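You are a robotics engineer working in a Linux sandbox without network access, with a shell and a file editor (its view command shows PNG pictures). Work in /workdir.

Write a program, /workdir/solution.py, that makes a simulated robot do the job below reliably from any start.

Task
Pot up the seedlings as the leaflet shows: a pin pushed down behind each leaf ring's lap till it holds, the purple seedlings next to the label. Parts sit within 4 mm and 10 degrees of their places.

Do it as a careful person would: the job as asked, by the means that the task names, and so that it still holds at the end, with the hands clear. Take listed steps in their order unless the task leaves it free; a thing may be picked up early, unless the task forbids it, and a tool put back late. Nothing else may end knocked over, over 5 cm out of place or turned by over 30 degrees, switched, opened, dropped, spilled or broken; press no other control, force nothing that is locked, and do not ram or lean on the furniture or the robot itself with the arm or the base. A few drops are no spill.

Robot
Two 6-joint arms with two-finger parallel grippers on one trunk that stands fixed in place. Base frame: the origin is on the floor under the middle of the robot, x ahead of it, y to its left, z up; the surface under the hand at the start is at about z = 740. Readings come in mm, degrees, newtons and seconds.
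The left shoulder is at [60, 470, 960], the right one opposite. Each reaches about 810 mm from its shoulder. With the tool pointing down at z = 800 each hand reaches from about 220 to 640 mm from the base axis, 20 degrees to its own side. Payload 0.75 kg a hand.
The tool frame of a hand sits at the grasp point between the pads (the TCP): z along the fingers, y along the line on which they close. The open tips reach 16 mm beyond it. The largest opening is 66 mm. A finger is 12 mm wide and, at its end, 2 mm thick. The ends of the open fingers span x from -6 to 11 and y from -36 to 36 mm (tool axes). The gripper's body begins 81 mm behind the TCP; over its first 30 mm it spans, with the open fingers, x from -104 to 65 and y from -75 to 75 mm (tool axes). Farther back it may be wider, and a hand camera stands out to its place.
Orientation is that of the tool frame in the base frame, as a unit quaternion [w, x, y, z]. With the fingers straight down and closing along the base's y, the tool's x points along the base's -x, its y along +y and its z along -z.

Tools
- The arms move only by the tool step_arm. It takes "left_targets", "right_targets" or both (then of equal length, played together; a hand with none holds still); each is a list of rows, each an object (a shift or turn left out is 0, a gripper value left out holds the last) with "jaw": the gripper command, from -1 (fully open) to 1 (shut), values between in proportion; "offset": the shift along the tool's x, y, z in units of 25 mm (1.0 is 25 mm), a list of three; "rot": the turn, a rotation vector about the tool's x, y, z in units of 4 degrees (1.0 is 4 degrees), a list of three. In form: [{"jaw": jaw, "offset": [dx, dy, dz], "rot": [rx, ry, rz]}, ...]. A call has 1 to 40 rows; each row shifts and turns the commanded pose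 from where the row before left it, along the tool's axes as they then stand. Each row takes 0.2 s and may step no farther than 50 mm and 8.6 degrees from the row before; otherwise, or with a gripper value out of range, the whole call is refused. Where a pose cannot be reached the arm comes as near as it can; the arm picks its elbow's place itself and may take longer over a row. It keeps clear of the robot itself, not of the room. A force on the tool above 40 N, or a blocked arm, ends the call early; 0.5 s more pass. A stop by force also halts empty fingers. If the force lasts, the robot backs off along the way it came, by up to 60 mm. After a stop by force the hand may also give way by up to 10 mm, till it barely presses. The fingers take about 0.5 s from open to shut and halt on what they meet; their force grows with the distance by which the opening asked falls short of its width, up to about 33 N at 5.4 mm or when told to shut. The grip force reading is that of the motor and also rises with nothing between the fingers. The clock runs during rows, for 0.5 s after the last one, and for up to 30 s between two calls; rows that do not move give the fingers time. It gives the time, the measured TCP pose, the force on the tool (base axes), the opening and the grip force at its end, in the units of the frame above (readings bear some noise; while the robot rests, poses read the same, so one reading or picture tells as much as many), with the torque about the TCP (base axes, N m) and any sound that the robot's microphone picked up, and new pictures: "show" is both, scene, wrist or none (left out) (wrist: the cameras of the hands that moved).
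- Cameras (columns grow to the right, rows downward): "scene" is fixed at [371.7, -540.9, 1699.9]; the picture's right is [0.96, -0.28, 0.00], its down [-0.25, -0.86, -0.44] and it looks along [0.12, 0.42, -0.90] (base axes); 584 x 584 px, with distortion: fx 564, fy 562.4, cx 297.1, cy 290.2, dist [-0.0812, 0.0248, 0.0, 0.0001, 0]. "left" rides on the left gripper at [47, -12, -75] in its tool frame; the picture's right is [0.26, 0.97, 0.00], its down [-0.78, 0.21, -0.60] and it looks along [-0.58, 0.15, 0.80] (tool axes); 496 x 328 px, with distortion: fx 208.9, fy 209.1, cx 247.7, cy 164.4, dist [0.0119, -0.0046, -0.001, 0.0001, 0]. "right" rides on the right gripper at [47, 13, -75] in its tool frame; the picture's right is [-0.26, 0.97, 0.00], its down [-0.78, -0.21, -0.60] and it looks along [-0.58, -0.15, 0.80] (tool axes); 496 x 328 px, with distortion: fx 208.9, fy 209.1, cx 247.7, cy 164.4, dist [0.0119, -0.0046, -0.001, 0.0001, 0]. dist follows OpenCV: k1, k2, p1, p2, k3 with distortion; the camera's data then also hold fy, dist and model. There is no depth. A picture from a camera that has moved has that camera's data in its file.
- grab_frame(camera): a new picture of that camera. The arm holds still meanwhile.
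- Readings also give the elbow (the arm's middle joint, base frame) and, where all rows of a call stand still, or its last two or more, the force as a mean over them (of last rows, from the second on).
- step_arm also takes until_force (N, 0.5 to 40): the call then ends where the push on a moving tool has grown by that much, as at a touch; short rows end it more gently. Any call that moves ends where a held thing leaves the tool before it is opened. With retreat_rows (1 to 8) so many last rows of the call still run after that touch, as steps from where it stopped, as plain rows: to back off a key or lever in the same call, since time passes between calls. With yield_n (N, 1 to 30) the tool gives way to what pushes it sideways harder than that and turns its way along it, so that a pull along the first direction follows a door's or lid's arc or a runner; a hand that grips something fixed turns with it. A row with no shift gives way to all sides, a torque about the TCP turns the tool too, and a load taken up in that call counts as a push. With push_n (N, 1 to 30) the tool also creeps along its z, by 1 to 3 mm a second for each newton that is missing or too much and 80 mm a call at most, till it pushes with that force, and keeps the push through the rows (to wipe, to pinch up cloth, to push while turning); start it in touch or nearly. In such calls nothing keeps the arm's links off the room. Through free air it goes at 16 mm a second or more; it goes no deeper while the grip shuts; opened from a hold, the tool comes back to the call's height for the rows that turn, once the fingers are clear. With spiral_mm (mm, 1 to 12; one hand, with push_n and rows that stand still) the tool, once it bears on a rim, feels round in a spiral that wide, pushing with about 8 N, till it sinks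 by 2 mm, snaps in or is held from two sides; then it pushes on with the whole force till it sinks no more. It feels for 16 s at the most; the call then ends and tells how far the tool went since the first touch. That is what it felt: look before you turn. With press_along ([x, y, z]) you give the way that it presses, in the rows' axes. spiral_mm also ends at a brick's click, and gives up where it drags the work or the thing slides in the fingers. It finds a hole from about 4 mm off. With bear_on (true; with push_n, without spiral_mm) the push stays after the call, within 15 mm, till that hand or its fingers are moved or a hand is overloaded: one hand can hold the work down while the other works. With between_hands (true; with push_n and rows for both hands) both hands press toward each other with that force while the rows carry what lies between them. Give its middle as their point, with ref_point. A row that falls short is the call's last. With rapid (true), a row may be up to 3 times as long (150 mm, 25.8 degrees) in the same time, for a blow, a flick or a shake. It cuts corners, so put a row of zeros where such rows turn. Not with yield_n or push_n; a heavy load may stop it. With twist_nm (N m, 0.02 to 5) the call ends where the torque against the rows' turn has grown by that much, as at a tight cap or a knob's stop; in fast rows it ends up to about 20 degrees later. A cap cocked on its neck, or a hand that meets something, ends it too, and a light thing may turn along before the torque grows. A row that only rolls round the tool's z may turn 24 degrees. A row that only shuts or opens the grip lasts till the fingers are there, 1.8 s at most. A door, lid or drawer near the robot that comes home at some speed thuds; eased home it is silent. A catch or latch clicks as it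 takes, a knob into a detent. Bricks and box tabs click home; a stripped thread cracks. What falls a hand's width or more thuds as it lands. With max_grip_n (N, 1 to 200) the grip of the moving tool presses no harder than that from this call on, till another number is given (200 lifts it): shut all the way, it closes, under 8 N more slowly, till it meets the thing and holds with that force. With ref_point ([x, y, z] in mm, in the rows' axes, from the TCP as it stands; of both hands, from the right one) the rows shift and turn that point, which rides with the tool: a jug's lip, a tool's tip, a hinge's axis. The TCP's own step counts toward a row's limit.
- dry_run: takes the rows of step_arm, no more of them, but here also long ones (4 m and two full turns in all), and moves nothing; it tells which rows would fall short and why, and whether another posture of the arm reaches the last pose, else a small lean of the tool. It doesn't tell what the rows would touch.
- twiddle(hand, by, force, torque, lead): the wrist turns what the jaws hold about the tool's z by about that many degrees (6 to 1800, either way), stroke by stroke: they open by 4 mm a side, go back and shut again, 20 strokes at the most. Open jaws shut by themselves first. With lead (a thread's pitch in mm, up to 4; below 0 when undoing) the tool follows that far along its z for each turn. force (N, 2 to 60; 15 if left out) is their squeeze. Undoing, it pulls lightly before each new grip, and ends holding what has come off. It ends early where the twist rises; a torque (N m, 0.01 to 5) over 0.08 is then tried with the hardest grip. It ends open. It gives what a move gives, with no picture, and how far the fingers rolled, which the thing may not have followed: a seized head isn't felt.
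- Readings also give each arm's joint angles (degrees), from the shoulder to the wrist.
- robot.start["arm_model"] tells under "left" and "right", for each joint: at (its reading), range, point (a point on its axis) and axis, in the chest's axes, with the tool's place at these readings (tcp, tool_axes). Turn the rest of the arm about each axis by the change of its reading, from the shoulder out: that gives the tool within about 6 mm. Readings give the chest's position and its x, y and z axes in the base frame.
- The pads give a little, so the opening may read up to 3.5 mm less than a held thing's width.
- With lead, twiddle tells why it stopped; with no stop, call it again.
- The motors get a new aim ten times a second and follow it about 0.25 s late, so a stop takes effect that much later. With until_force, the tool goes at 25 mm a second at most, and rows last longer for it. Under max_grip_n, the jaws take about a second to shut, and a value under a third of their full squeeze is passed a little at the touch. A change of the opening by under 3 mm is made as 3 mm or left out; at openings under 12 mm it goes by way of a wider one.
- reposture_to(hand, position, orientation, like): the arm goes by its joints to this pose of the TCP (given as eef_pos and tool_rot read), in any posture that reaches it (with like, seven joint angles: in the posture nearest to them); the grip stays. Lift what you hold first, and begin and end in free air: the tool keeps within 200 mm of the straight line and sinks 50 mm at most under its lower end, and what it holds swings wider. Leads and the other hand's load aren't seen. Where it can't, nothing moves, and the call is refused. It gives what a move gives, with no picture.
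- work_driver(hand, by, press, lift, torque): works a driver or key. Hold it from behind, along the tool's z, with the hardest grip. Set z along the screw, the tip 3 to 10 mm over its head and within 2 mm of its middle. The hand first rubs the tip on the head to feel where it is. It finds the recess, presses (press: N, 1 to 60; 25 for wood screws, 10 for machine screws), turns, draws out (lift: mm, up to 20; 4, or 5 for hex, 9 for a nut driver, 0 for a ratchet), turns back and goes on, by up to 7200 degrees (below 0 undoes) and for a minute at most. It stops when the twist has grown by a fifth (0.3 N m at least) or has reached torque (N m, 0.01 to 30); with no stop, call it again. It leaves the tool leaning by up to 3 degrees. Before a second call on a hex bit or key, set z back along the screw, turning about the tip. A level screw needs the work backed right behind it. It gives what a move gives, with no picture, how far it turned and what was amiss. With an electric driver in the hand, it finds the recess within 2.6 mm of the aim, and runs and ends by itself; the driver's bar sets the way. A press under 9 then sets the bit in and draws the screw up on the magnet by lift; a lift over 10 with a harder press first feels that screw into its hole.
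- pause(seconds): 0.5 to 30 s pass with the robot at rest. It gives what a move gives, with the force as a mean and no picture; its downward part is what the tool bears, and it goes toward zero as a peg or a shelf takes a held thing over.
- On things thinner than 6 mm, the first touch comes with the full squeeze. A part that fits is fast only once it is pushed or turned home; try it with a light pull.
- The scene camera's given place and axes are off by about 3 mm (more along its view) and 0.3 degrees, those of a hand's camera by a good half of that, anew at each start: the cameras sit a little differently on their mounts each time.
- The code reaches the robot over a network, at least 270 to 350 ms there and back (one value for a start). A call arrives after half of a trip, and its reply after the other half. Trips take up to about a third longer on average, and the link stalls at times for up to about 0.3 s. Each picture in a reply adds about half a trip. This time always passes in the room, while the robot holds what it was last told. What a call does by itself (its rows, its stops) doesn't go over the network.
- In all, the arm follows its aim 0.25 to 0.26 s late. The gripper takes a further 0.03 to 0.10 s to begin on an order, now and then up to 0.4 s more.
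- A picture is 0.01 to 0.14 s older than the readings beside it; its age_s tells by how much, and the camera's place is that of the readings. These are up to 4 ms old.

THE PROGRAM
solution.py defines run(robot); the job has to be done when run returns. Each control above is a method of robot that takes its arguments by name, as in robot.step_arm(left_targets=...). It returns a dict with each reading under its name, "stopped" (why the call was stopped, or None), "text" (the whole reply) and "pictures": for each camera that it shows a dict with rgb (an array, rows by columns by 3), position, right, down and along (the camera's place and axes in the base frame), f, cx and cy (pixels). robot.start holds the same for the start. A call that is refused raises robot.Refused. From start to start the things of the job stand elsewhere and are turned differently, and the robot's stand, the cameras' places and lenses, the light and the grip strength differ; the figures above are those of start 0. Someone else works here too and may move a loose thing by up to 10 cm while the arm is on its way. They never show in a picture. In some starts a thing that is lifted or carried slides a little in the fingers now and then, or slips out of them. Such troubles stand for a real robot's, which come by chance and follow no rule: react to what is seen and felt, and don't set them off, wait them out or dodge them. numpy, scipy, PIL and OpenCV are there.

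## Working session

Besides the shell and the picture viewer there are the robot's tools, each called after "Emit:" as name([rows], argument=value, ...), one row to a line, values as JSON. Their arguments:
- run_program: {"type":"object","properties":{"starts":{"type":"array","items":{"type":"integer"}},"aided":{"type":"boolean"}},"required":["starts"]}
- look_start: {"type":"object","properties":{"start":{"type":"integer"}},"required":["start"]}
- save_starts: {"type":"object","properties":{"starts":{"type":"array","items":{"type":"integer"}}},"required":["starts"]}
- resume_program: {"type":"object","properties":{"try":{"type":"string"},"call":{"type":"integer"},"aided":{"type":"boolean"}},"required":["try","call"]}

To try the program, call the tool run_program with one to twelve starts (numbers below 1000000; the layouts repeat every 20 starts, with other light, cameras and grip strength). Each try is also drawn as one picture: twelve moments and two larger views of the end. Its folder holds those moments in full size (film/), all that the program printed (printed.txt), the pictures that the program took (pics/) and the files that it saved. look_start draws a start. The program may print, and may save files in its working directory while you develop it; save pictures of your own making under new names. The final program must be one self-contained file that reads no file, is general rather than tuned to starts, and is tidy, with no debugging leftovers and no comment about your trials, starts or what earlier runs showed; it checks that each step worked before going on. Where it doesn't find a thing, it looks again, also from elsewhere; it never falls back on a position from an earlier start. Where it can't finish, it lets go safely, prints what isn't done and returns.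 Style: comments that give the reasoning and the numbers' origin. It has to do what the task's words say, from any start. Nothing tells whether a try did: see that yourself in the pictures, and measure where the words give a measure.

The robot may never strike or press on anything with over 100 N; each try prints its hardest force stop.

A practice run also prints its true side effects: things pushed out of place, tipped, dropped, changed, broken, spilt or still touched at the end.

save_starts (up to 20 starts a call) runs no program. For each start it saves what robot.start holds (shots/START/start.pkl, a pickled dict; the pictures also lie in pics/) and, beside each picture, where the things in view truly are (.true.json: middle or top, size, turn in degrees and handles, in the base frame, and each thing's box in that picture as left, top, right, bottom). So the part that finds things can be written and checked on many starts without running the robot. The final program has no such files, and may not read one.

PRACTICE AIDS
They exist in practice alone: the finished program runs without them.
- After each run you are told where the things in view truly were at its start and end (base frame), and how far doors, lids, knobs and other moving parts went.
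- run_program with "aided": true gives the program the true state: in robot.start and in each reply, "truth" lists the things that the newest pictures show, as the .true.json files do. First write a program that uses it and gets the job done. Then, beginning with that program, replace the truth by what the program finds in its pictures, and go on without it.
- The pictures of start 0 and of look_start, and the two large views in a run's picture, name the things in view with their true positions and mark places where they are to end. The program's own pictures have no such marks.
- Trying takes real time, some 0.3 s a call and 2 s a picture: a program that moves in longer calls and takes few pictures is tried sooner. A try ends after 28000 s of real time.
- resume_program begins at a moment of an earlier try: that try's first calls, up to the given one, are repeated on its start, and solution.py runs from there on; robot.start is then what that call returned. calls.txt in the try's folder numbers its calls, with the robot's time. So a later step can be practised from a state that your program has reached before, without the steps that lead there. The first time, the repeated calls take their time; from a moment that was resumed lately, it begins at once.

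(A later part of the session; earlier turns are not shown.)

Emit:
run_program(starts=[146,147,148,149,150,151,152,153,154,155])

```text
start 146: the program ran to its end; ended at 1524 s after 570 calls; force stops 0; side effects: none; picture: runs/109_start146/film.png
truly, at the start (base frame, mm): black potting tray middle [520.0, 96.0, 757.0], turned -80.0 degrees; rolled leaf ring middle [431.0, 454.0, 765.0], turned -76.0 degrees; green plug seedling middle [449.0, -136.0, 789.0], turned -88.0 degrees; rolled leaf ring middle [431.0, 379.0, 765.0], turned -131.0 degrees; green plug seedling middle [567.0, -212.0, 789.0], turned -88.0 degrees; rolled leaf ring middle [516.0, 452.0, 765.0], turned -31.0 degrees; green plug seedling middle [435.0, -279.0, 789.0], turned -177.0 degrees; rolled leaf ring middle [514.0, 376.0, 765.0], turned -86.0 degrees; purple plug seedling middle [564.0, -132.0, 789.0], turned -88.0 degrees; rolled leaf ring middle [598.0, 454.0, 765.0], turned -111.0 degrees; purple plug seedling middle [452.0, -216.0, 789.0], turned -88.0 degrees; rolled leaf ring middle [597.0, 374.0, 765.0], turned -56.0 degrees; purple plug seedling middle [570.0, -292.0, 789.0], turned -88.0 degrees; yellow row label middle [657.0, -188.0, 789.0], turned -88.0 degrees; palm rib pin middle [433.0, 299.0, 768.0], turned 180.0 degrees; parts board middle [551.0, 384.0, 786.0], turned -91.0 degrees
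truly, at the end (base frame, mm): black potting tray middle [478.0, 121.0, 757.0], turned -177.0 degrees; rolled leaf ring middle [550.0, 102.0, 771.0], turned -176.0 degrees; green plug seedling middle [477.0, 167.0, 795.0], turned -177.0 degrees; rolled leaf ring middle [545.0, 172.0, 771.0], turned -176.0 degrees; green plug seedling middle [406.0, 163.0, 795.0], turned -177.0 degrees; rolled leaf ring middle [478.0, 99.0, 771.0], turned -175.0 degrees; green plug seedling middle [545.0, 170.0, 795.0], turned -177.0 degrees; rolled leaf ring middle [409.0, 95.0, 771.0], turned -171.0 degrees; purple plug seedling middle [480.0, 96.0, 795.0], turned -176.0 degrees; rolled leaf ring middle [475.0, 169.0, 771.0], turned -179.0 degrees; purple plug seedling middle [409.0, 92.0, 795.0], turned -176.0 degrees; rolled leaf ring middle [407.0, 164.0, 771.0], turned -177.0 degrees; purple plug seedling middle [549.0, 100.0, 795.0], turned -177.0 degrees; yellow row label middle [482.0, 46.0, 795.0], turned 3.0 degrees; palm rib pin middle [544.0, 190.0, 786.0], turned -159.0 degrees; parts board middle [551.0, 384.0, 786.0], turned -90.0 degrees
ring 2: the ring is no longer in the hand
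ring 4: the ring is no longer in the hand
All six seedlings are potted up, and the label is in.

start 147: the program ran to its end; ended at 1525 s after 567 calls; force stops 0; side effects: none; picture: runs/109_start147/film.png
truly, at the start (base frame, mm): black potting tray middle [519.0, 131.0, 757.0], turned -92.0 degrees; rolled leaf ring middle [365.0, 513.0, 765.0], turned -73.0 degrees; green plug seedling middle [395.0, -65.0, 789.0], turned -90.0 degrees; rolled leaf ring middle [368.0, 438.0, 765.0], turned -128.0 degrees; green plug seedling middle [510.0, -145.0, 789.0], turned -90.0 degrees; rolled leaf ring middle [449.0, 515.0, 765.0], turned -28.0 degrees; green plug seedling middle [395.0, -225.0, 789.0], turned -90.0 degrees; rolled leaf ring middle [450.0, 439.0, 765.0], turned -83.0 degrees; purple plug seedling middle [524.0, -83.0, 789.0], turned -62.0 degrees; rolled leaf ring middle [530.0, 521.0, 765.0], turned -108.0 degrees; purple plug seedling middle [395.0, -145.0, 789.0], turned -90.0 degrees; rolled leaf ring middle [534.0, 441.0, 765.0], turned -53.0 degrees; purple plug seedling middle [510.0, -225.0, 789.0], turned -90.0 degrees; yellow row label middle [601.0, -125.0, 789.0], turned -90.0 degrees; palm rib pin middle [373.0, 359.0, 768.0], turned -178.0 degrees; palm rib pin middle [417.0, 360.0, 768.0], turned -178.0 degrees
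truly, at the end (base frame, mm): black potting tray middle [428.0, 142.0, 757.0], turned -178.0 degrees; rolled leaf ring middle [496.0, 191.0, 771.0], turned -179.0 degrees; green plug seedling middle [427.0, 187.0, 795.0], turned -177.0 degrees; rolled leaf ring middle [427.0, 190.0, 771.0], turned 178.0 degrees; green plug seedling middle [357.0, 185.0, 795.0], turned -177.0 degrees; rolled leaf ring middle [429.0, 120.0, 771.0], turned -179.0 degrees; green plug seedling middle [497.0, 189.0, 795.0], turned -178.0 degrees; rolled leaf ring middle [357.0, 118.0, 771.0], turned -179.0 degrees; purple plug seedling middle [500.0, 118.0, 795.0], turned -178.0 degrees; rolled leaf ring middle [357.0, 187.0, 771.0], turned -179.0 degrees; purple plug seedling middle [359.0, 115.0, 795.0], turned -178.0 degrees; rolled leaf ring middle [497.0, 121.0, 771.0], turned -176.0 degrees; purple plug seedling middle [429.0, 117.0, 795.0], turned -177.0 degrees; yellow row label middle [429.0, 66.0, 795.0], turned 0.0 degrees; palm rib pin middle [429.0, 138.0, 786.0], turned -153.0 degrees; palm rib pin middle [496.0, 139.0, 787.0], turned -155.0 degrees
ring 3: the ring is no longer in the hand
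All six seedlings are potted up, and the label is in.

start 148: the program ran to its end; ended at 1568 s after 607 calls; force stops 0; side effects: none; picture: runs/109_start148/film.png
truly, at the start (base frame, mm): black potting tray middle [530.0, -12.0, 757.0], turned -101.0 degrees; rolled leaf ring middle [361.0, 370.0, 765.0], turned -77.0 degrees; green plug seedling middle [399.0, -222.0, 789.0], turned -95.0 degrees; rolled leaf ring middle [359.0, 294.0, 765.0], turned -132.0 degrees; green plug seedling middle [506.0, -313.0, 789.0], turned -95.0 degrees; rolled leaf ring middle [445.0, 366.0, 765.0], turned -32.0 degrees; green plug seedling middle [384.0, -382.0, 789.0], turned -95.0 degrees; rolled leaf ring middle [442.0, 290.0, 765.0], turned -87.0 degrees; purple plug seedling middle [522.0, -254.0, 789.0], turned -95.0 degrees; rolled leaf ring middle [527.0, 366.0, 765.0], turned -112.0 degrees; purple plug seedling middle [392.0, -302.0, 789.0], turned -95.0 degrees; rolled leaf ring middle [525.0, 286.0, 765.0], turned -57.0 degrees; purple plug seedling middle [499.0, -393.0, 789.0], turned -95.0 degrees; yellow row label middle [599.0, -301.0, 789.0], turned -95.0 degrees; palm rib pin middle [359.0, 215.0, 768.0], turned 178.0 degrees; palm rib pin middle [403.0, 214.0, 768.0], turned 178.0 degrees
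truly, at the end (base frame, mm): black potting tray middle [431.0, 66.0, 757.0], turned -178.0 degrees; rolled leaf ring middle [500.0, 116.0, 771.0], turned -180.0 degrees; green plug seedling middle [499.0, 114.0, 795.0], turned -177.0 degrees; rolled leaf ring middle [429.0, 114.0, 771.0], turned 179.0 degrees; green plug seedling middle [361.0, 108.0, 795.0], turned -179.0 degrees; rolled leaf ring middle [502.0, 46.0, 771.0], turned -176.0 degrees; green plug seedling middle [429.0, 111.0, 795.0], turned -179.0 degrees; rolled leaf ring middle [361.0, 41.0, 771.0], turned -179.0 degrees; purple plug seedling middle [430.0, 41.0, 795.0], turned -179.0 degrees; rolled leaf ring middle [359.0, 110.0, 771.0], turned -179.0 degrees; purple plug seedling middle [502.0, 42.0, 795.0], turned -176.0 degrees; rolled leaf ring middle [431.0, 43.0, 771.0], turned -178.0 degrees; purple plug seedling middle [361.0, 40.0, 795.0], turned -178.0 degrees; yellow row label middle [433.0, -8.0, 795.0], turned 2.0 degrees; palm rib pin middle [431.0, 61.0, 786.0], turned -133.0 degrees; palm rib pin middle [501.0, 64.0, 786.0], turned -139.0 degrees
pin 3: the ring sits 0.5 mm and 8 degrees off
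All six seedlings are potted up, and the label is in.

start 149: the program ran to its end; ended at 1449 s after 535 calls; force stops 0; side effects: none; picture: runs/109_start149/film.png
truly, at the start (base frame, mm): black potting tray middle [477.0, 103.0, 757.0], turned -100.0 degrees; rolled leaf ring middle [320.0, 481.0, 765.0], turned -74.0 degrees; green plug seedling middle [345.0, -115.0, 789.0], turned -90.0 degrees; rolled leaf ring middle [322.0, 405.0, 765.0], turned -129.0 degrees; green plug seedling middle [460.0, -195.0, 789.0], turned -90.0 degrees; rolled leaf ring middle [404.0, 481.0, 765.0], turned -29.0 degrees; green plug seedling middle [345.0, -275.0, 789.0], turned -90.0 degrees; rolled leaf ring middle [405.0, 405.0, 765.0], turned -84.0 degrees; purple plug seedling middle [460.0, -115.0, 789.0], turned -90.0 degrees; rolled leaf ring middle [486.0, 486.0, 765.0], turned -109.0 degrees; purple plug seedling middle [345.0, -195.0, 789.0], turned -90.0 degrees; rolled leaf ring middle [488.0, 406.0, 765.0], turned -54.0 degrees; purple plug seedling middle [460.0, -275.0, 789.0], turned -90.0 degrees; yellow row label middle [551.0, -175.0, 789.0], turned -90.0 degrees; palm rib pin middle [327.0, 326.0, 768.0], turned -179.0 degrees; palm rib pin middle [371.0, 327.0, 768.0], turned -179.0 degrees
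truly, at the end (base frame, mm): black potting tray middle [388.0, 89.0, 757.0], turned -178.0 degrees; rolled leaf ring middle [456.0, 138.0, 771.0], turned -179.0 degrees; green plug seedling middle [457.0, 136.0, 795.0], turned -178.0 degrees; rolled leaf ring middle [386.0, 137.0, 771.0], turned -175.0 degrees; green plug seedling middle [317.0, 132.0, 795.0], turned -178.0 degrees; rolled leaf ring middle [389.0, 67.0, 771.0], turned 180.0 degrees; green plug seedling middle [387.0, 134.0, 795.0], turned -177.0 degrees; rolled leaf ring middle [318.0, 65.0, 771.0], turned -176.0 degrees; purple plug seedling middle [389.0, 64.0, 795.0], turned -178.0 degrees; rolled leaf ring middle [315.0, 134.0, 771.0], turned -177.0 degrees; purple plug seedling middle [458.0, 67.0, 795.0], turned -179.0 degrees; rolled leaf ring middle [458.0, 68.0, 771.0], turned -179.0 degrees; purple plug seedling middle [319.0, 64.0, 795.0], turned -179.0 degrees; yellow row label middle [389.0, 14.0, 795.0], turned 1.0 degrees; palm rib pin middle [389.0, 85.0, 786.0], turned -157.0 degrees; palm rib pin middle [458.0, 86.0, 786.0], turned -163.0 degrees
All six seedlings are potted up, and the label is in.

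start 150: the program ran to its end; ended at 1482 s after 549 calls; force stops 0; side effects: none; picture: runs/109_start150/film.png
truly, at the start (base frame, mm): black potting tray middle [408.0, 19.0, 757.0], turned -91.0 degrees; rolled leaf ring middle [282.0, 391.0, 765.0], turned -81.0 degrees; green plug seedling middle [281.0, -239.0, 789.0], turned -83.0 degrees; rolled leaf ring middle [274.0, 316.0, 765.0], turned -136.0 degrees; green plug seedling middle [405.0, -305.0, 789.0], turned -83.0 degrees; rolled leaf ring middle [365.0, 380.0, 765.0], turned -36.0 degrees; green plug seedling middle [287.0, -411.0, 789.0], turned -171.0 degrees; rolled leaf ring middle [356.0, 305.0, 765.0], turned -91.0 degrees; purple plug seedling middle [395.0, -225.0, 789.0], turned -83.0 degrees; rolled leaf ring middle [447.0, 374.0, 765.0], turned -116.0 degrees; purple plug seedling middle [291.0, -319.0, 789.0], turned -83.0 degrees; rolled leaf ring middle [439.0, 294.0, 765.0], turned -61.0 degrees; purple plug seedling middle [415.0, -384.0, 789.0], turned -83.0 degrees; yellow row label middle [493.0, -273.0, 789.0], turned -83.0 degrees; parts board middle [375.0, -308.0, 754.0], turned -83.0 degrees; seed cloth middle [576.0, -501.0, 764.0], its own corners [[477.0, -481.0, 754.0], [551.0, -509.0, 741.0], [669.0, -518.0, 741.0], [569.0, -460.0, 778.0]], 14% lying open
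truly, at the end (base frame, mm): black potting tray middle [336.0, 23.0, 757.0], turned -180.0 degrees; rolled leaf ring middle [406.0, 72.0, 771.0], turned -175.0 degrees; green plug seedling middle [406.0, 69.0, 795.0], turned -179.0 degrees; rolled leaf ring middle [336.0, 71.0, 771.0], turned -176.0 degrees; green plug seedling middle [265.0, 67.0, 795.0], turned -180.0 degrees; rolled leaf ring middle [406.0, 2.0, 771.0], turned -177.0 degrees; green plug seedling middle [337.0, 68.0, 795.0], turned 180.0 degrees; rolled leaf ring middle [265.0, 0.0, 771.0], turned -177.0 degrees; purple plug seedling middle [337.0, -2.0, 795.0], turned -180.0 degrees; rolled leaf ring middle [266.0, 70.0, 771.0], turned -175.0 degrees; purple plug seedling middle [406.0, -1.0, 795.0], turned -180.0 degrees; rolled leaf ring middle [336.0, 1.0, 771.0], turned -179.0 degrees; purple plug seedling middle [267.0, -1.0, 795.0], turned 180.0 degrees; yellow row label middle [337.0, -51.0, 795.0], turned 0.0 degrees; palm rib pin middle [336.0, 19.0, 786.0], turned -134.0 degrees; palm rib pin middle [405.0, 19.0, 786.0], turned -134.0 degrees
All six seedlings are potted up, and the label is in.

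start 151: the program ran to its end; ended at 1993 s after 736 calls; force stops 0; side effects: none; picture: runs/109_start151/film.png
truly, at the start (base frame, mm): black potting tray middle [437.0, -2.0, 757.0], turned -97.0 degrees; rolled leaf ring middle [326.0, 367.0, 765.0], turned -75.0 degrees; green plug seedling middle [336.0, -233.0, 789.0], turned -80.0 degrees; rolled leaf ring middle [326.0, 291.0, 765.0], turned -130.0 degrees; green plug seedling middle [464.0, -291.0, 789.0], turned -80.0 degrees; rolled leaf ring middle [410.0, 365.0, 765.0], turned -30.0 degrees; green plug seedling middle [365.0, -391.0, 789.0], turned -80.0 degrees; rolled leaf ring middle [409.0, 289.0, 765.0], turned -85.0 degrees; purple plug seedling middle [449.0, -212.0, 789.0], turned -80.0 degrees; rolled leaf ring middle [492.0, 368.0, 765.0], turned -110.0 degrees; purple plug seedling middle [351.0, -312.0, 789.0], turned -80.0 degrees; rolled leaf ring middle [492.0, 288.0, 765.0], turned -55.0 degrees; purple plug seedling middle [478.0, -370.0, 789.0], turned -80.0 degrees; yellow row label middle [550.0, -255.0, 789.0], turned -80.0 degrees; parts board middle [434.0, -297.0, 754.0], turned -80.0 degrees; seed cloth middle [627.0, -500.0, 764.0], its own corners [[528.0, -481.0, 754.0], [602.0, -509.0, 741.0], [719.0, -518.0, 741.0], [619.0, -460.0, 778.0]], 14% lying open
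truly, at the end (base frame, mm): black potting tray middle [377.0, 69.0, 757.0], turned -179.0 degrees; rolled leaf ring middle [377.0, 116.0, 771.0], turned -180.0 degrees; green plug seedling middle [447.0, 115.0, 795.0], turned -179.0 degrees; rolled leaf ring middle [446.0, 117.0, 771.0], turned -179.0 degrees; green plug seedling middle [306.0, 113.0, 795.0], turned -179.0 degrees; rolled leaf ring middle [378.0, 48.0, 771.0], turned -179.0 degrees; green plug seedling middle [378.0, 113.0, 795.0], turned -175.0 degrees; rolled leaf ring middle [308.0, 45.0, 771.0], turned -179.0 degrees; purple plug seedling middle [378.0, 45.0, 795.0], turned -178.0 degrees; rolled leaf ring middle [306.0, 115.0, 771.0], turned -179.0 degrees; purple plug seedling middle [449.0, 45.0, 795.0], turned -178.0 degrees; rolled leaf ring middle [448.0, 47.0, 771.0], turned -176.0 degrees; purple plug seedling middle [308.0, 42.0, 795.0], turned -179.0 degrees; yellow row label middle [378.0, -7.0, 795.0], turned 1.0 degrees; palm rib pin middle [378.0, 66.0, 786.0], turned -133.0 degrees; palm rib pin middle [447.0, 65.0, 786.0], turned -134.0 degrees
ring 5: the ring is no longer in the hand
label 1: the label sits 6.1 mm and 4 degrees off
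label 1: the label sits 6.1 mm and 4 degrees off
All six seedlings are potted up, and the label is in.

start 152: the program ran to its end; ended at 1484 s after 551 calls; force stops 0; side effects: none; picture: runs/109_start152/film.png
truly, at the start (base frame, mm): black potting tray middle [480.0, 97.0, 757.0], turned -74.0 degrees; rolled leaf ring middle [366.0, 470.0, 765.0], turned -74.0 degrees; green plug seedling middle [386.0, -106.0, 789.0], turned 162.0 degrees; rolled leaf ring middle [368.0, 394.0, 765.0], turned -129.0 degrees; green plug seedling middle [507.0, -204.0, 789.0], turned -94.0 degrees; rolled leaf ring middle [451.0, 469.0, 765.0], turned -29.0 degrees; green plug seedling middle [386.0, -275.0, 789.0], turned -94.0 degrees; rolled leaf ring middle [450.0, 393.0, 765.0], turned -84.0 degrees; purple plug seedling middle [513.0, -124.0, 789.0], turned -94.0 degrees; rolled leaf ring middle [532.0, 473.0, 765.0], turned -109.0 degrees; purple plug seedling middle [392.0, -196.0, 789.0], turned -94.0 degrees; rolled leaf ring middle [533.0, 392.0, 765.0], turned -54.0 degrees; purple plug seedling middle [501.0, -284.0, 789.0], turned -94.0 degrees; yellow row label middle [599.0, -191.0, 789.0], turned -94.0 degrees; palm rib pin middle [371.0, 315.0, 768.0], turned -179.0 degrees; palm rib pin middle [415.0, 315.0, 768.0], turned -179.0 degrees
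truly, at the end (base frame, mm): black potting tray middle [428.0, 98.0, 757.0], turned -180.0 degrees; rolled leaf ring middle [497.0, 147.0, 771.0], turned -178.0 degrees; green plug seedling middle [497.0, 143.0, 795.0], turned -179.0 degrees; rolled leaf ring middle [428.0, 147.0, 771.0], turned -179.0 degrees; green plug seedling middle [358.0, 143.0, 795.0], turned -180.0 degrees; rolled leaf ring middle [497.0, 75.0, 771.0], turned 180.0 degrees; green plug seedling middle [429.0, 144.0, 795.0], turned -179.0 degrees; rolled leaf ring middle [357.0, 76.0, 771.0], turned -174.0 degrees; purple plug seedling middle [428.0, 73.0, 795.0], turned -177.0 degrees; rolled leaf ring middle [357.0, 146.0, 771.0], turned -179.0 degrees; purple plug seedling middle [497.0, 73.0, 795.0], turned 180.0 degrees; rolled leaf ring middle [427.0, 75.0, 771.0], turned -177.0 degrees; purple plug seedling middle [358.0, 74.0, 795.0], turned -178.0 degrees; yellow row label middle [427.0, 24.0, 795.0], turned -1.0 degrees; palm rib pin middle [426.0, 94.0, 786.0], turned -141.0 degrees; palm rib pin middle [497.0, 165.0, 786.0], turned -157.0 degrees
All six seedlings are potted up, and the label is in.

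start 153: the program ran to its end; ended at 1911 s after 757 calls; force stops 0; side effects: none; picture: runs/109_start153/film.png
truly, at the start (base frame, mm): black potting tray middle [473.0, -17.0, 757.0], turned -76.0 degrees; rolled leaf ring middle [385.0, 361.0, 765.0], turned -78.0 degrees; green plug seedling middle [388.0, -249.0, 789.0], turned 59.0 degrees; rolled leaf ring middle [381.0, 285.0, 765.0], turned -133.0 degrees; green plug seedling middle [501.0, -313.0, 789.0], turned -89.0 degrees; rolled leaf ring middle [469.0, 355.0, 765.0], turned -33.0 degrees; green plug seedling middle [388.0, -395.0, 789.0], turned -89.0 degrees; rolled leaf ring middle [464.0, 279.0, 765.0], turned -88.0 degrees; purple plug seedling middle [499.0, -233.0, 789.0], turned -89.0 degrees; rolled leaf ring middle [551.0, 354.0, 765.0], turned -113.0 degrees; purple plug seedling middle [386.0, -315.0, 789.0], turned -89.0 degrees; purple plug seedling middle [502.0, -393.0, 789.0], turned -89.0 degrees; yellow row label middle [591.0, -291.0, 789.0], turned -89.0 degrees; palm rib pin middle [380.0, 206.0, 768.0], turned 177.0 degrees; parts board middle [471.0, -314.0, 754.0], turned -89.0 degrees; parts board middle [501.0, 285.0, 786.0], turned -93.0 degrees
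truly, at the end (base frame, mm): black potting tray middle [428.0, 58.0, 757.0], turned -177.0 degrees; rolled leaf ring middle [496.0, 109.0, 771.0], turned -178.0 degrees; green plug seedling middle [388.0, -249.0, 789.0], turned 59.0 degrees; rolled leaf ring middle [425.0, 106.0, 771.0], turned -180.0 degrees; rolled leaf ring middle [430.0, 35.0, 771.0], turned -177.0 degrees; green plug seedling middle [388.0, -395.0, 789.0], turned -89.0 degrees; rolled leaf ring middle [360.0, 32.0, 771.0], turned -177.0 degrees; rolled leaf ring middle [357.0, 103.0, 771.0], turned -177.0 degrees; purple plug seedling middle [386.0, -315.0, 789.0], turned -89.0 degrees; rolled leaf ring middle [499.0, 38.0, 771.0], turned -174.0 degrees; purple plug seedling middle [502.0, -393.0, 789.0], turned -89.0 degrees; yellow row label middle [591.0, -291.0, 789.0], turned -89.0 degrees; palm rib pin middle [425.0, 124.0, 786.0], turned -159.0 degrees; parts board middle [471.0, -314.0, 754.0], turned -89.0 degrees; parts board middle [503.0, 286.0, 786.0], turned -93.0 degrees; seed cloth middle [677.0, -500.0, 764.0], its own corners [[578.0, -481.0, 754.0], [652.0, -509.0, 741.0], [769.0, -518.0, 741.0], [669.0, -460.0, 778.0]], 14% lying open
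pin 2: the pin does not snap in
pin 2: the pin is no longer in the hand
pin 6: the pin does not snap in
pin 6: the pin is no longer in the hand
pin 6: no pin is found
pin 6: no pin is found
pin 6: no pin is found
pin 6: no pin is found
pin 6: no pin is found
pin 6: no pin is found
Giving up: no pin is found
Not done: pin 6, seedling 1, seedling 2, seedling 3, seedling 4, seedling 5, seedling 6, label 1, last look 1

start 154: the program ran to its end; ended at 2338 s after 730 calls; force stops 0; side effects: none; picture: runs/109_start154/film.png
truly, at the start (base frame, mm): black potting tray middle [512.0, 27.0, 757.0], turned -100.0 degrees; rolled leaf ring middle [399.0, 456.0, 765.0], turned -88.0 degrees; green plug seedling middle [378.0, -175.0, 789.0], turned 160.0 degrees; rolled leaf ring middle [382.0, 382.0, 765.0], turned -143.0 degrees; green plug seedling middle [510.0, -245.0, 789.0], turned -90.0 degrees; rolled leaf ring middle [480.0, 435.0, 765.0], turned -43.0 degrees; green plug seedling middle [395.0, -325.0, 789.0], turned -90.0 degrees; rolled leaf ring middle [462.0, 362.0, 765.0], turned -98.0 degrees; purple plug seedling middle [510.0, -177.0, 789.0], turned -150.0 degrees; rolled leaf ring middle [561.0, 420.0, 765.0], turned -123.0 degrees; purple plug seedling middle [394.0, -263.0, 789.0], turned 152.0 degrees; rolled leaf ring middle [543.0, 342.0, 765.0], turned -68.0 degrees; purple plug seedling middle [510.0, -325.0, 789.0], turned -90.0 degrees; yellow row label middle [601.0, -225.0, 789.0], turned -90.0 degrees; palm rib pin middle [367.0, 304.0, 768.0], turned 167.0 degrees; parts board middle [480.0, -245.0, 754.0], turned -90.0 degrees
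truly, at the end (base frame, mm): black potting tray middle [415.0, 100.0, 757.0], turned -179.0 degrees; rolled leaf ring middle [344.0, 145.0, 771.0], turned -180.0 degrees; green plug seedling middle [415.0, 144.0, 795.0], turned -177.0 degrees; rolled leaf ring middle [414.0, 77.0, 771.0], turned -177.0 degrees; green plug seedling middle [485.0, 145.0, 795.0], turned -178.0 degrees; rolled leaf ring middle [489.0, 76.0, 778.0], turned 172.0 degrees; green plug seedling middle [345.0, 143.0, 795.0], turned -179.0 degrees; rolled leaf ring middle [344.0, 77.0, 771.0], turned -179.0 degrees; purple plug seedling middle [415.0, 76.0, 795.0], turned -179.0 degrees; rolled leaf ring middle [484.0, 148.0, 771.0], turned -176.0 degrees; purple plug seedling middle [345.0, 75.0, 795.0], turned -178.0 degrees; rolled leaf ring middle [415.0, 147.0, 771.0], turned -179.0 degrees; purple plug seedling middle [488.0, 74.0, 795.0], turned -172.0 degrees; yellow row label middle [583.0, -244.0, 749.0], turned -104.0 degrees; palm rib pin middle [344.0, 95.0, 786.0], turned -154.0 degrees; palm rib pin middle [490.0, 96.0, 792.0], turned -173.0 degrees
seedling 3: the seedling can't be taken to its place as it is held
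label 1: the label has met the slot's edge
label 1: the label can't be taken to its place as it is held
label 1: the label is no longer where it was
label 1: no label is seen
label 1: the tray is not seen
label 1: no label is seen
label 1: no label is seen
label 1: no label is seen
Giving up: no label is seen
Not done: label 1, last look 1

start 155: the program ran to its end; ended at 1522 s after 580 calls; force stops 0; side effects: none; picture: runs/109_start155/film.png
truly, at the start (base frame, mm): black potting tray middle [456.0, 43.0, 757.0], turned -99.0 degrees; rolled leaf ring middle [320.0, 426.0, 765.0], turned -75.0 degrees; green plug seedling middle [334.0, -195.0, 789.0], turned -84.0 degrees; rolled leaf ring middle [321.0, 351.0, 765.0], turned -130.0 degrees; green plug seedling middle [456.0, -263.0, 789.0], turned -84.0 degrees; rolled leaf ring middle [405.0, 425.0, 765.0], turned -30.0 degrees; green plug seedling middle [350.0, -354.0, 789.0], turned -84.0 degrees; rolled leaf ring middle [403.0, 349.0, 765.0], turned -85.0 degrees; purple plug seedling middle [448.0, -183.0, 789.0], turned -84.0 degrees; rolled leaf ring middle [486.0, 427.0, 765.0], turned -110.0 degrees; purple plug seedling middle [342.0, -275.0, 789.0], turned -84.0 degrees; rolled leaf ring middle [486.0, 347.0, 765.0], turned -55.0 degrees; purple plug seedling middle [464.0, -343.0, 789.0], turned -84.0 degrees; yellow row label middle [544.0, -234.0, 789.0], turned -84.0 degrees; parts board middle [426.0, -266.0, 754.0], turned -84.0 degrees; seed cloth middle [626.0, -451.0, 764.0], its own corners [[527.0, -431.0, 754.0], [601.0, -459.0, 741.0], [719.0, -468.0, 741.0], [619.0, -410.0, 778.0]], 14% lying open
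truly, at the end (base frame, mm): black potting tray middle [385.0, 72.0, 757.0], turned -178.0 degrees; rolled leaf ring middle [454.0, 122.0, 771.0], turned -179.0 degrees; green plug seedling middle [454.0, 119.0, 795.0], turned -176.0 degrees; rolled leaf ring middle [384.0, 120.0, 771.0], turned -175.0 degrees; green plug seedling middle [314.0, 115.0, 795.0], turned -177.0 degrees; rolled leaf ring middle [387.0, 49.0, 771.0], turned -179.0 degrees; green plug seedling middle [384.0, 117.0, 795.0], turned -177.0 degrees; rolled leaf ring middle [316.0, 47.0, 771.0], turned -177.0 degrees; purple plug seedling middle [387.0, 47.0, 795.0], turned -176.0 degrees; rolled leaf ring middle [313.0, 116.0, 771.0], turned -177.0 degrees; purple plug seedling middle [457.0, 50.0, 795.0], turned -178.0 degrees; rolled leaf ring middle [456.0, 51.0, 771.0], turned -179.0 degrees; purple plug seedling middle [317.0, 44.0, 795.0], turned -177.0 degrees; yellow row label middle [388.0, -2.0, 795.0], turned 2.0 degrees; palm rib pin middle [387.0, 67.0, 786.0], turned -141.0 degrees; palm rib pin middle [456.0, 69.0, 786.0], turned -142.0 degrees
All six seedlings are potted up, and the label is in.
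```

```bash
cd /workdir && cat runs/109_start153/printed.txt; grep -n "" runs/109_start153/calls.txt | sed -n '1,5p'; cat dev/lg.sh; cat dev/pics.py; cat dev/t.sh; cat dev/off.py; cat dev/dbg.py; cat dev/e33.py; cat dev/e34.py
```

```text
pin 2: the pin does not snap in
pin 2: the pin is no longer in the hand
pin 6: the pin does not snap in
pin 6: the pin is no longer in the hand
pin 6: no pin is found
pin 6: no pin is found
pin 6: no pin is found
pin 6: no pin is found
pin 6: no pin is found
pin 6: no pin is found
Giving up: no pin is found
Not done: pin 6, seedling 1, seedling 2, seedling 3, seedling 4, seedling 5, seedling 6, label 1, last look 1
1:1 2.8 s reposture_to
2:2 4.6 s reposture_to
3:3 10.1 s step_arm
4:4 16.6 s step_arm
5:5 20.8 s step_arm
#!/bin/sh
# lg.sh RUN from-pattern nlines [extra filter]
grep -v "  view\|bear\|trim\|jaws\|ease\|track_tray\|nudge\|SOUND\|see_board\|${4:-zzzz}" /workdir/runs/$1/dbg.txt | awk "/$2/{c++} c>=1" | sed "s/np.float64//g; s/array//g; s/\.0\([],)]\)/\1/g; s/['(),]//g; s/  */ /g; s/tray \[\[.*//; s/the commanded pose is now the//" | cut -c1-150 | head -$3
import sys,glob,cv2,json,numpy as np
run,a,b=sys.argv[1],int(sys.argv[2]),int(sys.argv[3]);sc=float(sys.argv[4]) if len(sys.argv)>4 else 0.66;cols=int(sys.argv[5]) if len(sys.argv)>5 else 4
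ims=[]
for f in sorted(glob.glob(f'/workdir/runs/{run}/pics/*.png')):
    n=int(f.split('/')[-1][:3])
    if a<=n<=b:
        im=cv2.resize(cv2.imread(f),None,fx=sc,fy=sc,interpolation=cv2.INTER_AREA if sc<1 else cv2.INTER_CUBIC);j=json.load(open(f[:-3]+'json'))
        cv2.putText(im,f"{n} {np.round(j['position']).astype(int)}",(3,14),0,.45,(0,255,255));ims.append(im)
while len(ims)%cols: ims.append(np.zeros_like(ims[0]))
cv2.imwrite('/workdir/tmp/a.png',np.vstack([np.hstack(ims[i:i+cols]) for i in range(0,len(ims),cols)]));print(len(ims))
#!/bin/sh
cd /workdir; rm -f tmp/a.png; (echo "exec(open('dev/off.py').read())"; cat) > tmp/t.py; python3 tmp/t.py 2>&1 | tail -${1:-60}
"""offline helpers: load the source parts and saved views"""
import glob,pickle,json,sys,numpy as np,cv2
open('/workdir/tmp/all.py','w').write(''.join(open(f).read() for f in sorted(glob.glob('/workdir/src/s*.py'))))
exec(compile(open('/workdir/tmp/all.py').read(),'/workdir/tmp/all.py','exec'))
class FakeRobot:
    def __init__(s,start): s.start=pickle.load(open(f'/workdir/shots/{start%20}/start.pkl','rb')) if isinstance(start,int) else start
def truth(start):
    out={}
    for c in('scene','left','right'):
        for t in json.load(open(f'/workdir/shots/{start%20}/pics/000_{c}.true.json'))['things']: out[(t['name'],tuple(t['centre']))]=t
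    return list(out.values())
def pic(fn):
    c=json.load(open(fn+'.json'));c['rgb']=cv2.imread(fn+'.png')[...,::-1].copy();c['position']=np.array(c['position']);return c
def load(arm,fn,width=66): return View(arm,{'pictures':{arm.side:pic(fn)},arm.side+'_width':width})
def draw(view,fit=None,pts=(),sc=2,crop=None,gain=1,text=None,mask=False):
    im=np.clip(view.rgb[...,::-1]*gain,0,255).astype(np.uint8)
    if mask: im[view.free<.5,0]=160
    im=cv2.resize(im,None,fx=sc,fy=sc,interpolation=cv2.INTER_CUBIC)
    def dot(u,col):
        if np.abs(u).max()<3000: cv2.circle(im,(int(round(((u[0]+.5)*sc-.5)*16)),int(round(((u[1]+.5)*sc-.5)*16))),17,col,-1,cv2.LINE_AA,4)
    for f in (fit if isinstance(fit,list) else [fit] if fit else []):
        for u,h,s in zip(view.project(np.concatenate([c.points for c in f.curves])),f.hit,f.seen):
            if s: dot(u,(255,255,0) if h else (0,0,255))
    for P in pts:
        for u in view.project(np.atleast_2d(P)): dot(u,(255,0,255))
    if crop: im=im[int(crop[1]*sc):int(crop[3]*sc),int(crop[0]*sc):int(crop[2]*sc)].copy()
    if text is not None: cv2.putText(im,str(text),(3,14),0,.5,(0,255,255))
    return im
def sheet(ims,cols,fn='/workdir/tmp/a.png'):
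    h=max(i.shape[0] for i in ims);w=max(i.shape[1] for i in ims)
    ims=[cv2.copyMakeBorder(i,0,h-i.shape[0],0,w-i.shape[1],0) for i in ims]
    while len(ims)%cols: ims.append(np.zeros_like(ims[0]))
    cv2.imwrite(fn,np.vstack([np.hstack(ims[i:i+cols]) for i in range(0,len(ims),cols)]))
np.set_printoptions(precision=2,suppress=True,linewidth=170)
def view_of(arm,reply): arm.read(reply);return View(arm)
def views_of(run,side,tag=None):
    d=pickle.load(open(f'/workdir/runs/{run}/log.pkl','rb'));arm=Arm(FakeRobot(d['start']),side)
    L=[l for l in d['log'] if l['side']==side];V=[view_of(arm,l['reply']) for l in L]
    for v,l in zip(V,L): v.log=l
    calibrate_mount(arm,V)
    return arm,[v for v in V if tag in(None,v.log['tag'])]

def calibrated(st,side):
    t=[t for t in truth(st) if 'tray' in t['name']][0];pose=np.array([*t['centre'][:2],t['yaw']])
    arm,V=views_of(f'010_start{st}',side);S=[(v,fit_tray(v,pose,True)) for v in V if v.log['tag']=='tray']
    p,_=calibrate(arm,[s for s in S if s[1]][:7]);arm.error[6:8]+=pose[:2]-p[:2];[v.correct() for v in V];return arm,V

class Run:
    """views of a run with the calibration they had then"""
    def __init__(s,name):
        d=pickle.load(open(glob.glob(f'/workdir/runs/{name}*/log.pkl')[0],'rb'));s.log=d['log'];s.start=d['start'];s.robot=FakeRobot(d['start'])
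    def __getitem__(s,n):
        l=s.log[n];arm=Arm(s.robot,l['side']);arm.error=l['error'];arm.mount=l['mount'];v=view_of(arm,l['reply']);v.log=l;v.n=n;return v
    def tagged(s,tag): return [s[n] for n,l in enumerate(s.log) if tag in l['tag']]
def tr(v,key): return [t for t in v.log['reply'].get('truth',[]) if key in t['name']]
def bundle(views,model,shared,spread,poses,reaches=(5,3,2,2)):
    """shared shape values + 6 free values per view; model(view_index, pose, shared)"""
    x=np.array(shared,float);P=np.array(poses,float);ns=len(x);spread=np.array(spread,float);x0=x.copy();k=P.shape[1]
    for reach in reaches:
        rows=[];b=[]
        for i,v in enumerate(views):
            pr=lambda y:v.project(np.concatenate([c.points for c in model(i,y[ns:],y[:ns])]));y=np.r_[x,P[i]]
            f,nn,seen,m=(np.concatenate(p) for p in zip(*(c.search(v,reach) for c in model(i,P[i],x))))
            h=pr(y);J=np.array([((pr(y+d)-h)*nn).sum(1)/.02 for d in np.eye(len(y))*.02]).T[m]
            A=np.zeros((len(J),ns+k*len(views)));A[:,:ns]=J[:,:ns];A[:,ns+k*i:ns+k*i+k]=J[:,ns:];rows.append(A);b.append(((f-h)*nn).sum(1)[m])
        A=np.vstack(rows);b=np.concatenate(b);ch=np.zeros(A.shape[1]);sc=max(.35,reach/4);pri=np.r_[spread,np.full(P.size,30.)]
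        for _ in range(8):
            w=1/(1+((b-A@ch)/sc)**2)/(2*sc)**2;N=A.T@(A*w[:,None])+np.diag(pri**-2.);ch=np.linalg.solve(N,A.T@(w*b)+np.r_[(x0-x)/spread**2,np.zeros(P.size)])
        x=x+ch[:ns];P=P+ch[ns:].reshape(P.shape)
    return x,P,np.sqrt(np.diag(np.linalg.inv(N)))[:ns],np.median(np.abs(b-A@ch))
def multi(views,model,guess,spread,reaches=(6,4,2.5,2,2)):
    x=np.array(guess,float);spread=np.array(spread,float)
    for reach in reaches:
        A=[];b=[]
        for v in views:
            pr=lambda y:v.project(np.concatenate([c.points for c in model(v,y)]))
            f,nn,seen,m=(np.concatenate(p) for p in zip(*(c.search(v,reach) for c in model(v,x))))
            h=pr(x);A.append(np.array([((pr(x+d)-h)*nn).sum(1)/.02 for d in np.eye(len(x))*.02]).T[m]);b.append(((f-h)*nn).sum(1)[m])
        A=np.vstack(A);b=np.concatenate(b);ch=np.zeros(len(x));sc=max(.4,reach/4)
        for _ in range(8):
            w=1/(1+((b-A@ch)/sc)**2)/(2*sc)**2;N=A.T@(A*w[:,None])+np.diag(spread**-2.);ch=np.linalg.solve(N,A.T@(w*b)+(guess-x)/spread**2)
        x=x+ch
    return x,np.sqrt(np.diag(np.linalg.inv(N))),np.median(np.abs(b-A@ch)),len(b)
def raw(run,n,side='left',width=1.2):
    """a view from a clean run's picture, with the nominal calibration"""
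    c=pic(f'/workdir/runs/{run}/pics/{n:03d}_{side}');arm=Arm(FakeRobot(int(run.split('start')[1])),side)
    axes=camera_axes(c)@arm.mount_axes.T;arm.joints=arm.inverse(c['position']-axes@arm.mount,axes);arm.width=width;arm.reply={'pictures':{side:c}};v=View(arm);v.n=n;return v
def view_with(arm,run,n,width=66):
    c=pic(f'/workdir/runs/{run}/pics/{n:03d}_{arm.side}');axes=camera_axes(c)@arm.mount_axes.T
    arm.joints=arm.inverse(c['position']-axes@arm.mount0,axes);arm.width=width;arm.reply={'pictures':{arm.side:c}};v=View(arm);v.n=n;return v
def rebuilt(run):
    """a Job calibrated from a clean run's first pictures"""
    st=int(run.split('start')[1]);start=pickle.load(open(f'/workdir/shots/{st}/start.pkl','rb'));j=Job(FakeRobot(start));A=[]
    for arm in j.right,j.left:
        arm.mount0=arm.mount.copy()
        N=sorted(int(f.split('/')[-1][:3]) for f in glob.glob(f'/workdir/runs/{run}/pics/*_{arm.side}.png'))[1:10]
        V=[view_with(arm,run,n) for n in N];tray=search_tray(V[0]).values[:3];calibrate_mount(arm,V)
        for _ in range(2):
            S=[]
            for v in V[:7]:
                v.correct();f=fit_tray(v,tray,rough=True) or search_tray(v)
                if f: f.values[2]=tray[2]+wrap(f.values[2]-tray[2]);S.append((v,f));tray,m=calibrate(arm,S)
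        [v.correct() for v in V];A+=V
    j.tray=tray;j.mat=Mat(A,tray);j.goal=j.work_place();return j,start
def _pack(o):
    if isinstance(o,(Job,Arm,Mat,Body)): return ('OBJ',type(o).__name__,{k:_pack(v) for k,v in vars(o).items() if k not in('robot','match','reply','view')})
    if isinstance(o,dict): return {k:_pack(v) for k,v in o.items()}
    if isinstance(o,list): return [_pack(v) for v in o]
    return o
np.set_printoptions(precision=2,suppress=True,linewidth=200)
_dbg=open('dbg.txt','w')
def log(*a): print(*a,file=_dbg,flush=True)
def things(r,key): return [t for t in r['truth'] if key in t['name']]
def say(a,tag=''):
    log(tag,'t=%.1f'%a.reply['time'],a.side[0],a.place,'F',a.force,'w',a.width,'g',a.reply[a.side+'_grip_force'],'cmd-q',a.command-a.joints,a.reply['stopped'])
import pickle
LOG=[]
_vi=View.__init__
def _view_init(self,arm):
    _vi(self,arm);self.n=len(LOG)
    import inspect
    tag='/'.join(f.function for f in inspect.stack()[2:8] if f.function not in('send','follow','travel','move','look','run','<listcomp>','<module>','wrapper'))
    LOG.append(dict(side=arm.side,tag=tag,reply=arm.reply,error=arm.error.copy(),mount=arm.mount.copy()));log('  view',self.n,tag,'t=%.0f'%arm.reply['time'])
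View.__init__=_view_init
def trace(cls,name,show=lambda self,a,r:r):
    f=getattr(cls,name)
    def wrapper(self,*a,**k):
        try: r=f(self,*a,**k)
        except Trouble as e: log(name,'TROUBLE',e);raise
        log(name,show(self,a,r));return r
    setattr(cls,name,wrapper)
_rd=Arm.read
def _read(self,reply):
    _rd(self,reply);self.force=np.array(reply[self.side+'_force'],float)
    if reply.get('stopped'): log(' STOP',self.side,reply['stopped'][:90],self.place,self.width,reply[self.side+'_grip_force'])
    for w in ('click','thud','crack','snap'):
        if w in reply.get('text',''):
            i=reply['text'].index(w);log(' SOUND',reply['text'][max(0,i-60):i+60].replace('\n',' '))
Arm.read=_read
def _pack(o):
    if isinstance(o,(Job,Arm,Mat,Body)): return ('OBJ',type(o).__name__,{k:_pack(v) for k,v in vars(o).items() if k not in('robot','match','reply','view')})
    if isinstance(o,dict): return {k:_pack(v) for k,v in o.items()}
    if isinstance(o,list): return [_pack(v) for v in o]
    return o
def _unpack(o):
    if isinstance(o,tuple) and len(o)==3 and isinstance(o[0],str) and o[0]=='OBJ':
        x=object.__new__(globals()[o[1]]);vars(x).update({k:_unpack(v) for k,v in o[2].items()});return x
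    if isinstance(o,dict): return {k:_unpack(v) for k,v in o.items()}
    if isinstance(o,list): return [_unpack(v) for v in o]
    return o
def checkpoint(j,name,robot):
    t=max(j.left.reply['time'],j.right.reply['time'])
    pickle.dump((_pack(j),t,vars(robot).get('first',robot.start)),open(name+'.state','wb'));log('CHECKPOINT',name,'t=%.1f'%t)
def restore(robot):
    import glob
    best=None
    for f in sorted(glob.glob('/workdir/runs/*/*.state')):
        s=pickle.load(open(f,'rb'))
        if np.abs(s[0][2]['left'][2]['joints']-Arm.__dict__['inverse'](_unpack(s[0][2]['left']),*_pose(robot.start,'left'))).max()<0.6 and abs(s[1]-robot.start['time'])<8 and (best is None or abs(s[1]-robot.start['time'])<=abs(best[1]-robot.start['time'])): best=s;log('state',f)
    j=_unpack(best[0]);robot.first=best[2];j.failures=collections.Counter()
    for k,v in vars(Job(type('R',(),{'start':best[2]}))).items(): vars(j).setdefault(k,v)
    for a in j.left,j.right:
        for k,v in vars(Arm(type('R',(),{'start':best[2]}),a.side)).items(): vars(a).setdefault(k,v)
        a.robot=robot;a.read(robot.start)
    return j
def _pose(reply,side):
    w,*v=unit(np.array(reply[side+'_tool_rot']));return np.array(reply[side+'_eef_pos']),turn(unit(np.array(v))*2*np.degrees(np.arctan2(np.linalg.norm(v),w)))
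def dump(robot): pickle.dump(dict(start=vars(robot).get('first',robot.start),log=LOG),open('log.pkl','wb'))
def B(b): return None if b is None else (b.place.round(1),round(float(b.yaw),1),round(b.tilt,1))
def tru(arm,key,near):
    T=[t for t in arm.reply.get('truth',[]) if key in t['name']]
    if not T: return None
    t=min(T,key=lambda t:apart(t['centre'],near));return (t['centre'],t['yaw'],t['tilt']) if apart(t['centre'],near)<45 else None
_fo=Arm.follow
_mv=open('moves.txt','w')
def _follow(self,path,*a,**k):
    q0=self.joints.copy();r=_fo(self,path,*a,**k)
    print('t=%.0f'%self.reply['time'],self.side[0],'want',path[-1]-q0,'short',path[-1]-self.joints,'mid',self.leads.mean(0),file=_mv,flush=True);return r
Arm.follow=_follow
def logtrims():
    _tr=Arm.trim
    def _trim(self,in_tool,target,*a,**k):
        m0=target-self.point(in_tool);t0=self.reply['time'];_tr(self,in_tool,target,*a,**k);log(' trim',m0,'->',target-self.point(in_tool),'%.1fs'%(self.reply['time']-t0))
    Arm.trim=_trim
UNTIL='ring'
KEY={'ring':'ring','pin':'pin','seedling':'seedl','label':'label'}
def _sh(self,a,r):
    arm=a[0];r=arm.held.carried(arm.tool);return (arm.held.NAME,'at',B(r),'true',tru(arm,KEY[r.NAME],r.place),'lean %.0f'%tilt_of(-arm.axes[:,2]),'w',arm.width)
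trace(Job,'take',_sh)
trace(Job,'carry',lambda s,a,r:(a[0].held.place.round(1),turn_of(a[0].held.axes.T@a[0].axes.T@a[1].axes).round(1),'sh %.2f'%a[0].held.match.share if hasattr(a[0].held,'match') else '','w',a[0].width))
trace(Job,'track_tray',lambda s,a,r:(None if r is None else round(r,1),s.tray.round(1)))
trace(Job,'check',lambda s,a,r:(a[1].NAME,a[2],B(s.seated[a[1].NAME,a[2]]),'true',tru(a[0],KEY[a[1].NAME],s.on_tray(a[1]).place),'tray',[(t['centre'],t['yaw']) for t in things(a[0].reply,'tray')]))
trace(Job,'relay_place',lambda s,a,r:B(r))
trace(Job,'find',lambda s,a,r:(r.NAME,r.colour,B(r),len(s.loose)))
trace(Arm,"press",lambda s,a,r:(s.snapped,(s.point(a[0])-a[1]).round(1)))
trace(Arm,"ease",lambda s,a,r:(s.point(a[0])-a[1]).round(1))
trace(Job,'see_board')
_fs=fit_slot
def fit_slot(v,t):
    r=_fs(v,t);log('slot',t,None if r is None else r-t);return r
trace(Job,'see_ring',lambda s,a,r:r and (B(r),r.sure,'tip in ring',r.local(a[0].arm.point(a[0].arm.held.foot)).round(1)))
_be=Arm.bear
def _bear(self,in_tool,target,load):
    _be(self,in_tool,target,load);log('  bear z %.1f load %.1f'%(self.point(in_tool)[2],load),(self.point(in_tool)-target).round(1),'lag %.1f'%((self.command-self.joints-self.lead(self.joints,1))[1]/self.give(in_tool)[1]),'F',self.force[2],'w',self.width)
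Arm.bear=_bear
logtrims()
for _n in ('tray',*KEY):
    def _mk(name,f):
        def wrapper(self,k):
            log('##',name,k,'t=%.0f'%max(self.left.reply['time'],self.right.reply['time']))
            try: f(self,k)
            except Trouble as e: log('FAILED',name,k,e);raise
            if not any(n==name for n,_ in self.undone()):
                pass
                if name==UNTIL: raise Done()
        return wrapper
    setattr(Job,'seat_'+_n,_mk(_n,getattr(Job,'seat_'+_n)))
class Done(Exception): pass
def AX(r): return r and (r.place.round(1),'axis',round(float(wrap(bearing(r.axes[:,2]),180))),'tilt %.1f'%r.tilt)
def lying(arm): return [(t['centre'],wrap(t['yaw']-90,180),t['tilt']) for t in things(arm.reply,'ring') if t['tilt']>20]
trace(FallenRing,'fit',lambda s,a,r:(s.place.round(),AX(r),lying(J[0].left)));J=[]
trace(Job,'stand_ring_up',lambda s,a,r:r and (B(r),tru(a[0],'ring',r.place)))
_jw=Arm.jaws
def _jaws(self,o,*a,**k):
    _jw(self,o,*a,**k);log('  jaws',round(o,1),'->',self.width,self.reply[self.side+'_grip_force'],'at',self.place.round(0),'lean %.0f'%tilt_of(-self.axes[:,2]))
    if 30<o<55: self.look();log('   rings',[(t['centre'],t['yaw'],t['tilt']) for t in things(self.reply,'ring') if apart(t['centre'],self.place)<50])
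Arm.jaws=_jaws

def run(robot):
    st=129 if robot.start['time']>400 else 128
    s=pickle.load(open(f'/workdir/tmp/099_start{st}.pk','rb'));j=_unpack(s[0]);robot.first=s[2];J.append(j);j.failures=collections.Counter()
    for a in j.left,j.right: a.robot=robot;a.read(robot.start);a.command=a.joints.copy()
    if st==128: j.left.source=Ring([527,286,782],about_z(-57));j.left.grip=Body([527,286,790],attitude(43));j.failures['ring',2]=1
    try:
        j.left.reposture(j.left.place+30*UP,j.left.axes);j.see_tray(j.left)
        j.work()
    except Done: park(j.left)
    except Trouble as e: log('TROUBLE',e)
    finally: dump(robot)
def T(a):
    a.look();r=a.reply
    return [(t['name'][-5:],t['centre'],t['yaw'],t['tilt']) for t in r['truth'] if ('pin' in t['name'] and apart(t['centre'],a.place)<25) or ('parts board' in t['name'] and t['centre'][1]>0)]
def P(a,tag): log(tag,a.place.round(1),'F',a.force,'w',a.width,'g',a.reply['left_grip_force'])
def run(robot):
    s=pickle.load(open('/workdir/tmp/103_start138.pk','rb'));j=_unpack(s[0]);robot.first=s[2];j.failures=collections.Counter()
    for a in j.left,j.right: a.robot=robot;a.read(robot.start);a.command=a.joints.copy()
    a=j.left;a.opening=24
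    try:
        a.reposture(a.place+10*UP,a.axes)
        seat = Pin(Ring.POCKET + (Pin.HEIGHT - Pin.DEPTH) * UP, np.eye(3)).carried(j.on_tray(ring_seat(3)))
        pin=Pin([473,336,789],np.eye(3))
        for xy,grip in ((473,336),(0.0,4)),((516,342),(1.8,200)),((560,348),(0.0,200)):
          pin=Pin([*xy,789],np.eye(3))
          try:
           for off in 3,-3,5,-5,0:
            Pin.GRIP=grip;Pin.IN_HAND=np.array([4.0,off,7])
            j.take(a,pin,seat);pin=a.source;P(a,f'== grip {grip} {off}');log(T(a))
            a.move(a.grip.place+(35 if off==0 else 9)*UP,step=8,free=False);P(a,'lifted');t=T(a);log(t)
            if off: a.move(a.grip.place,step=8,free=False)
            else: a.jaws(0);P(a,'tightened');log(T(a))
            j.let_go(a,seat)
          except Trouble as e: log('TROUBLE',e)
    except Trouble as e: log('TROUBLE',e)
    finally: dump(robot)
```

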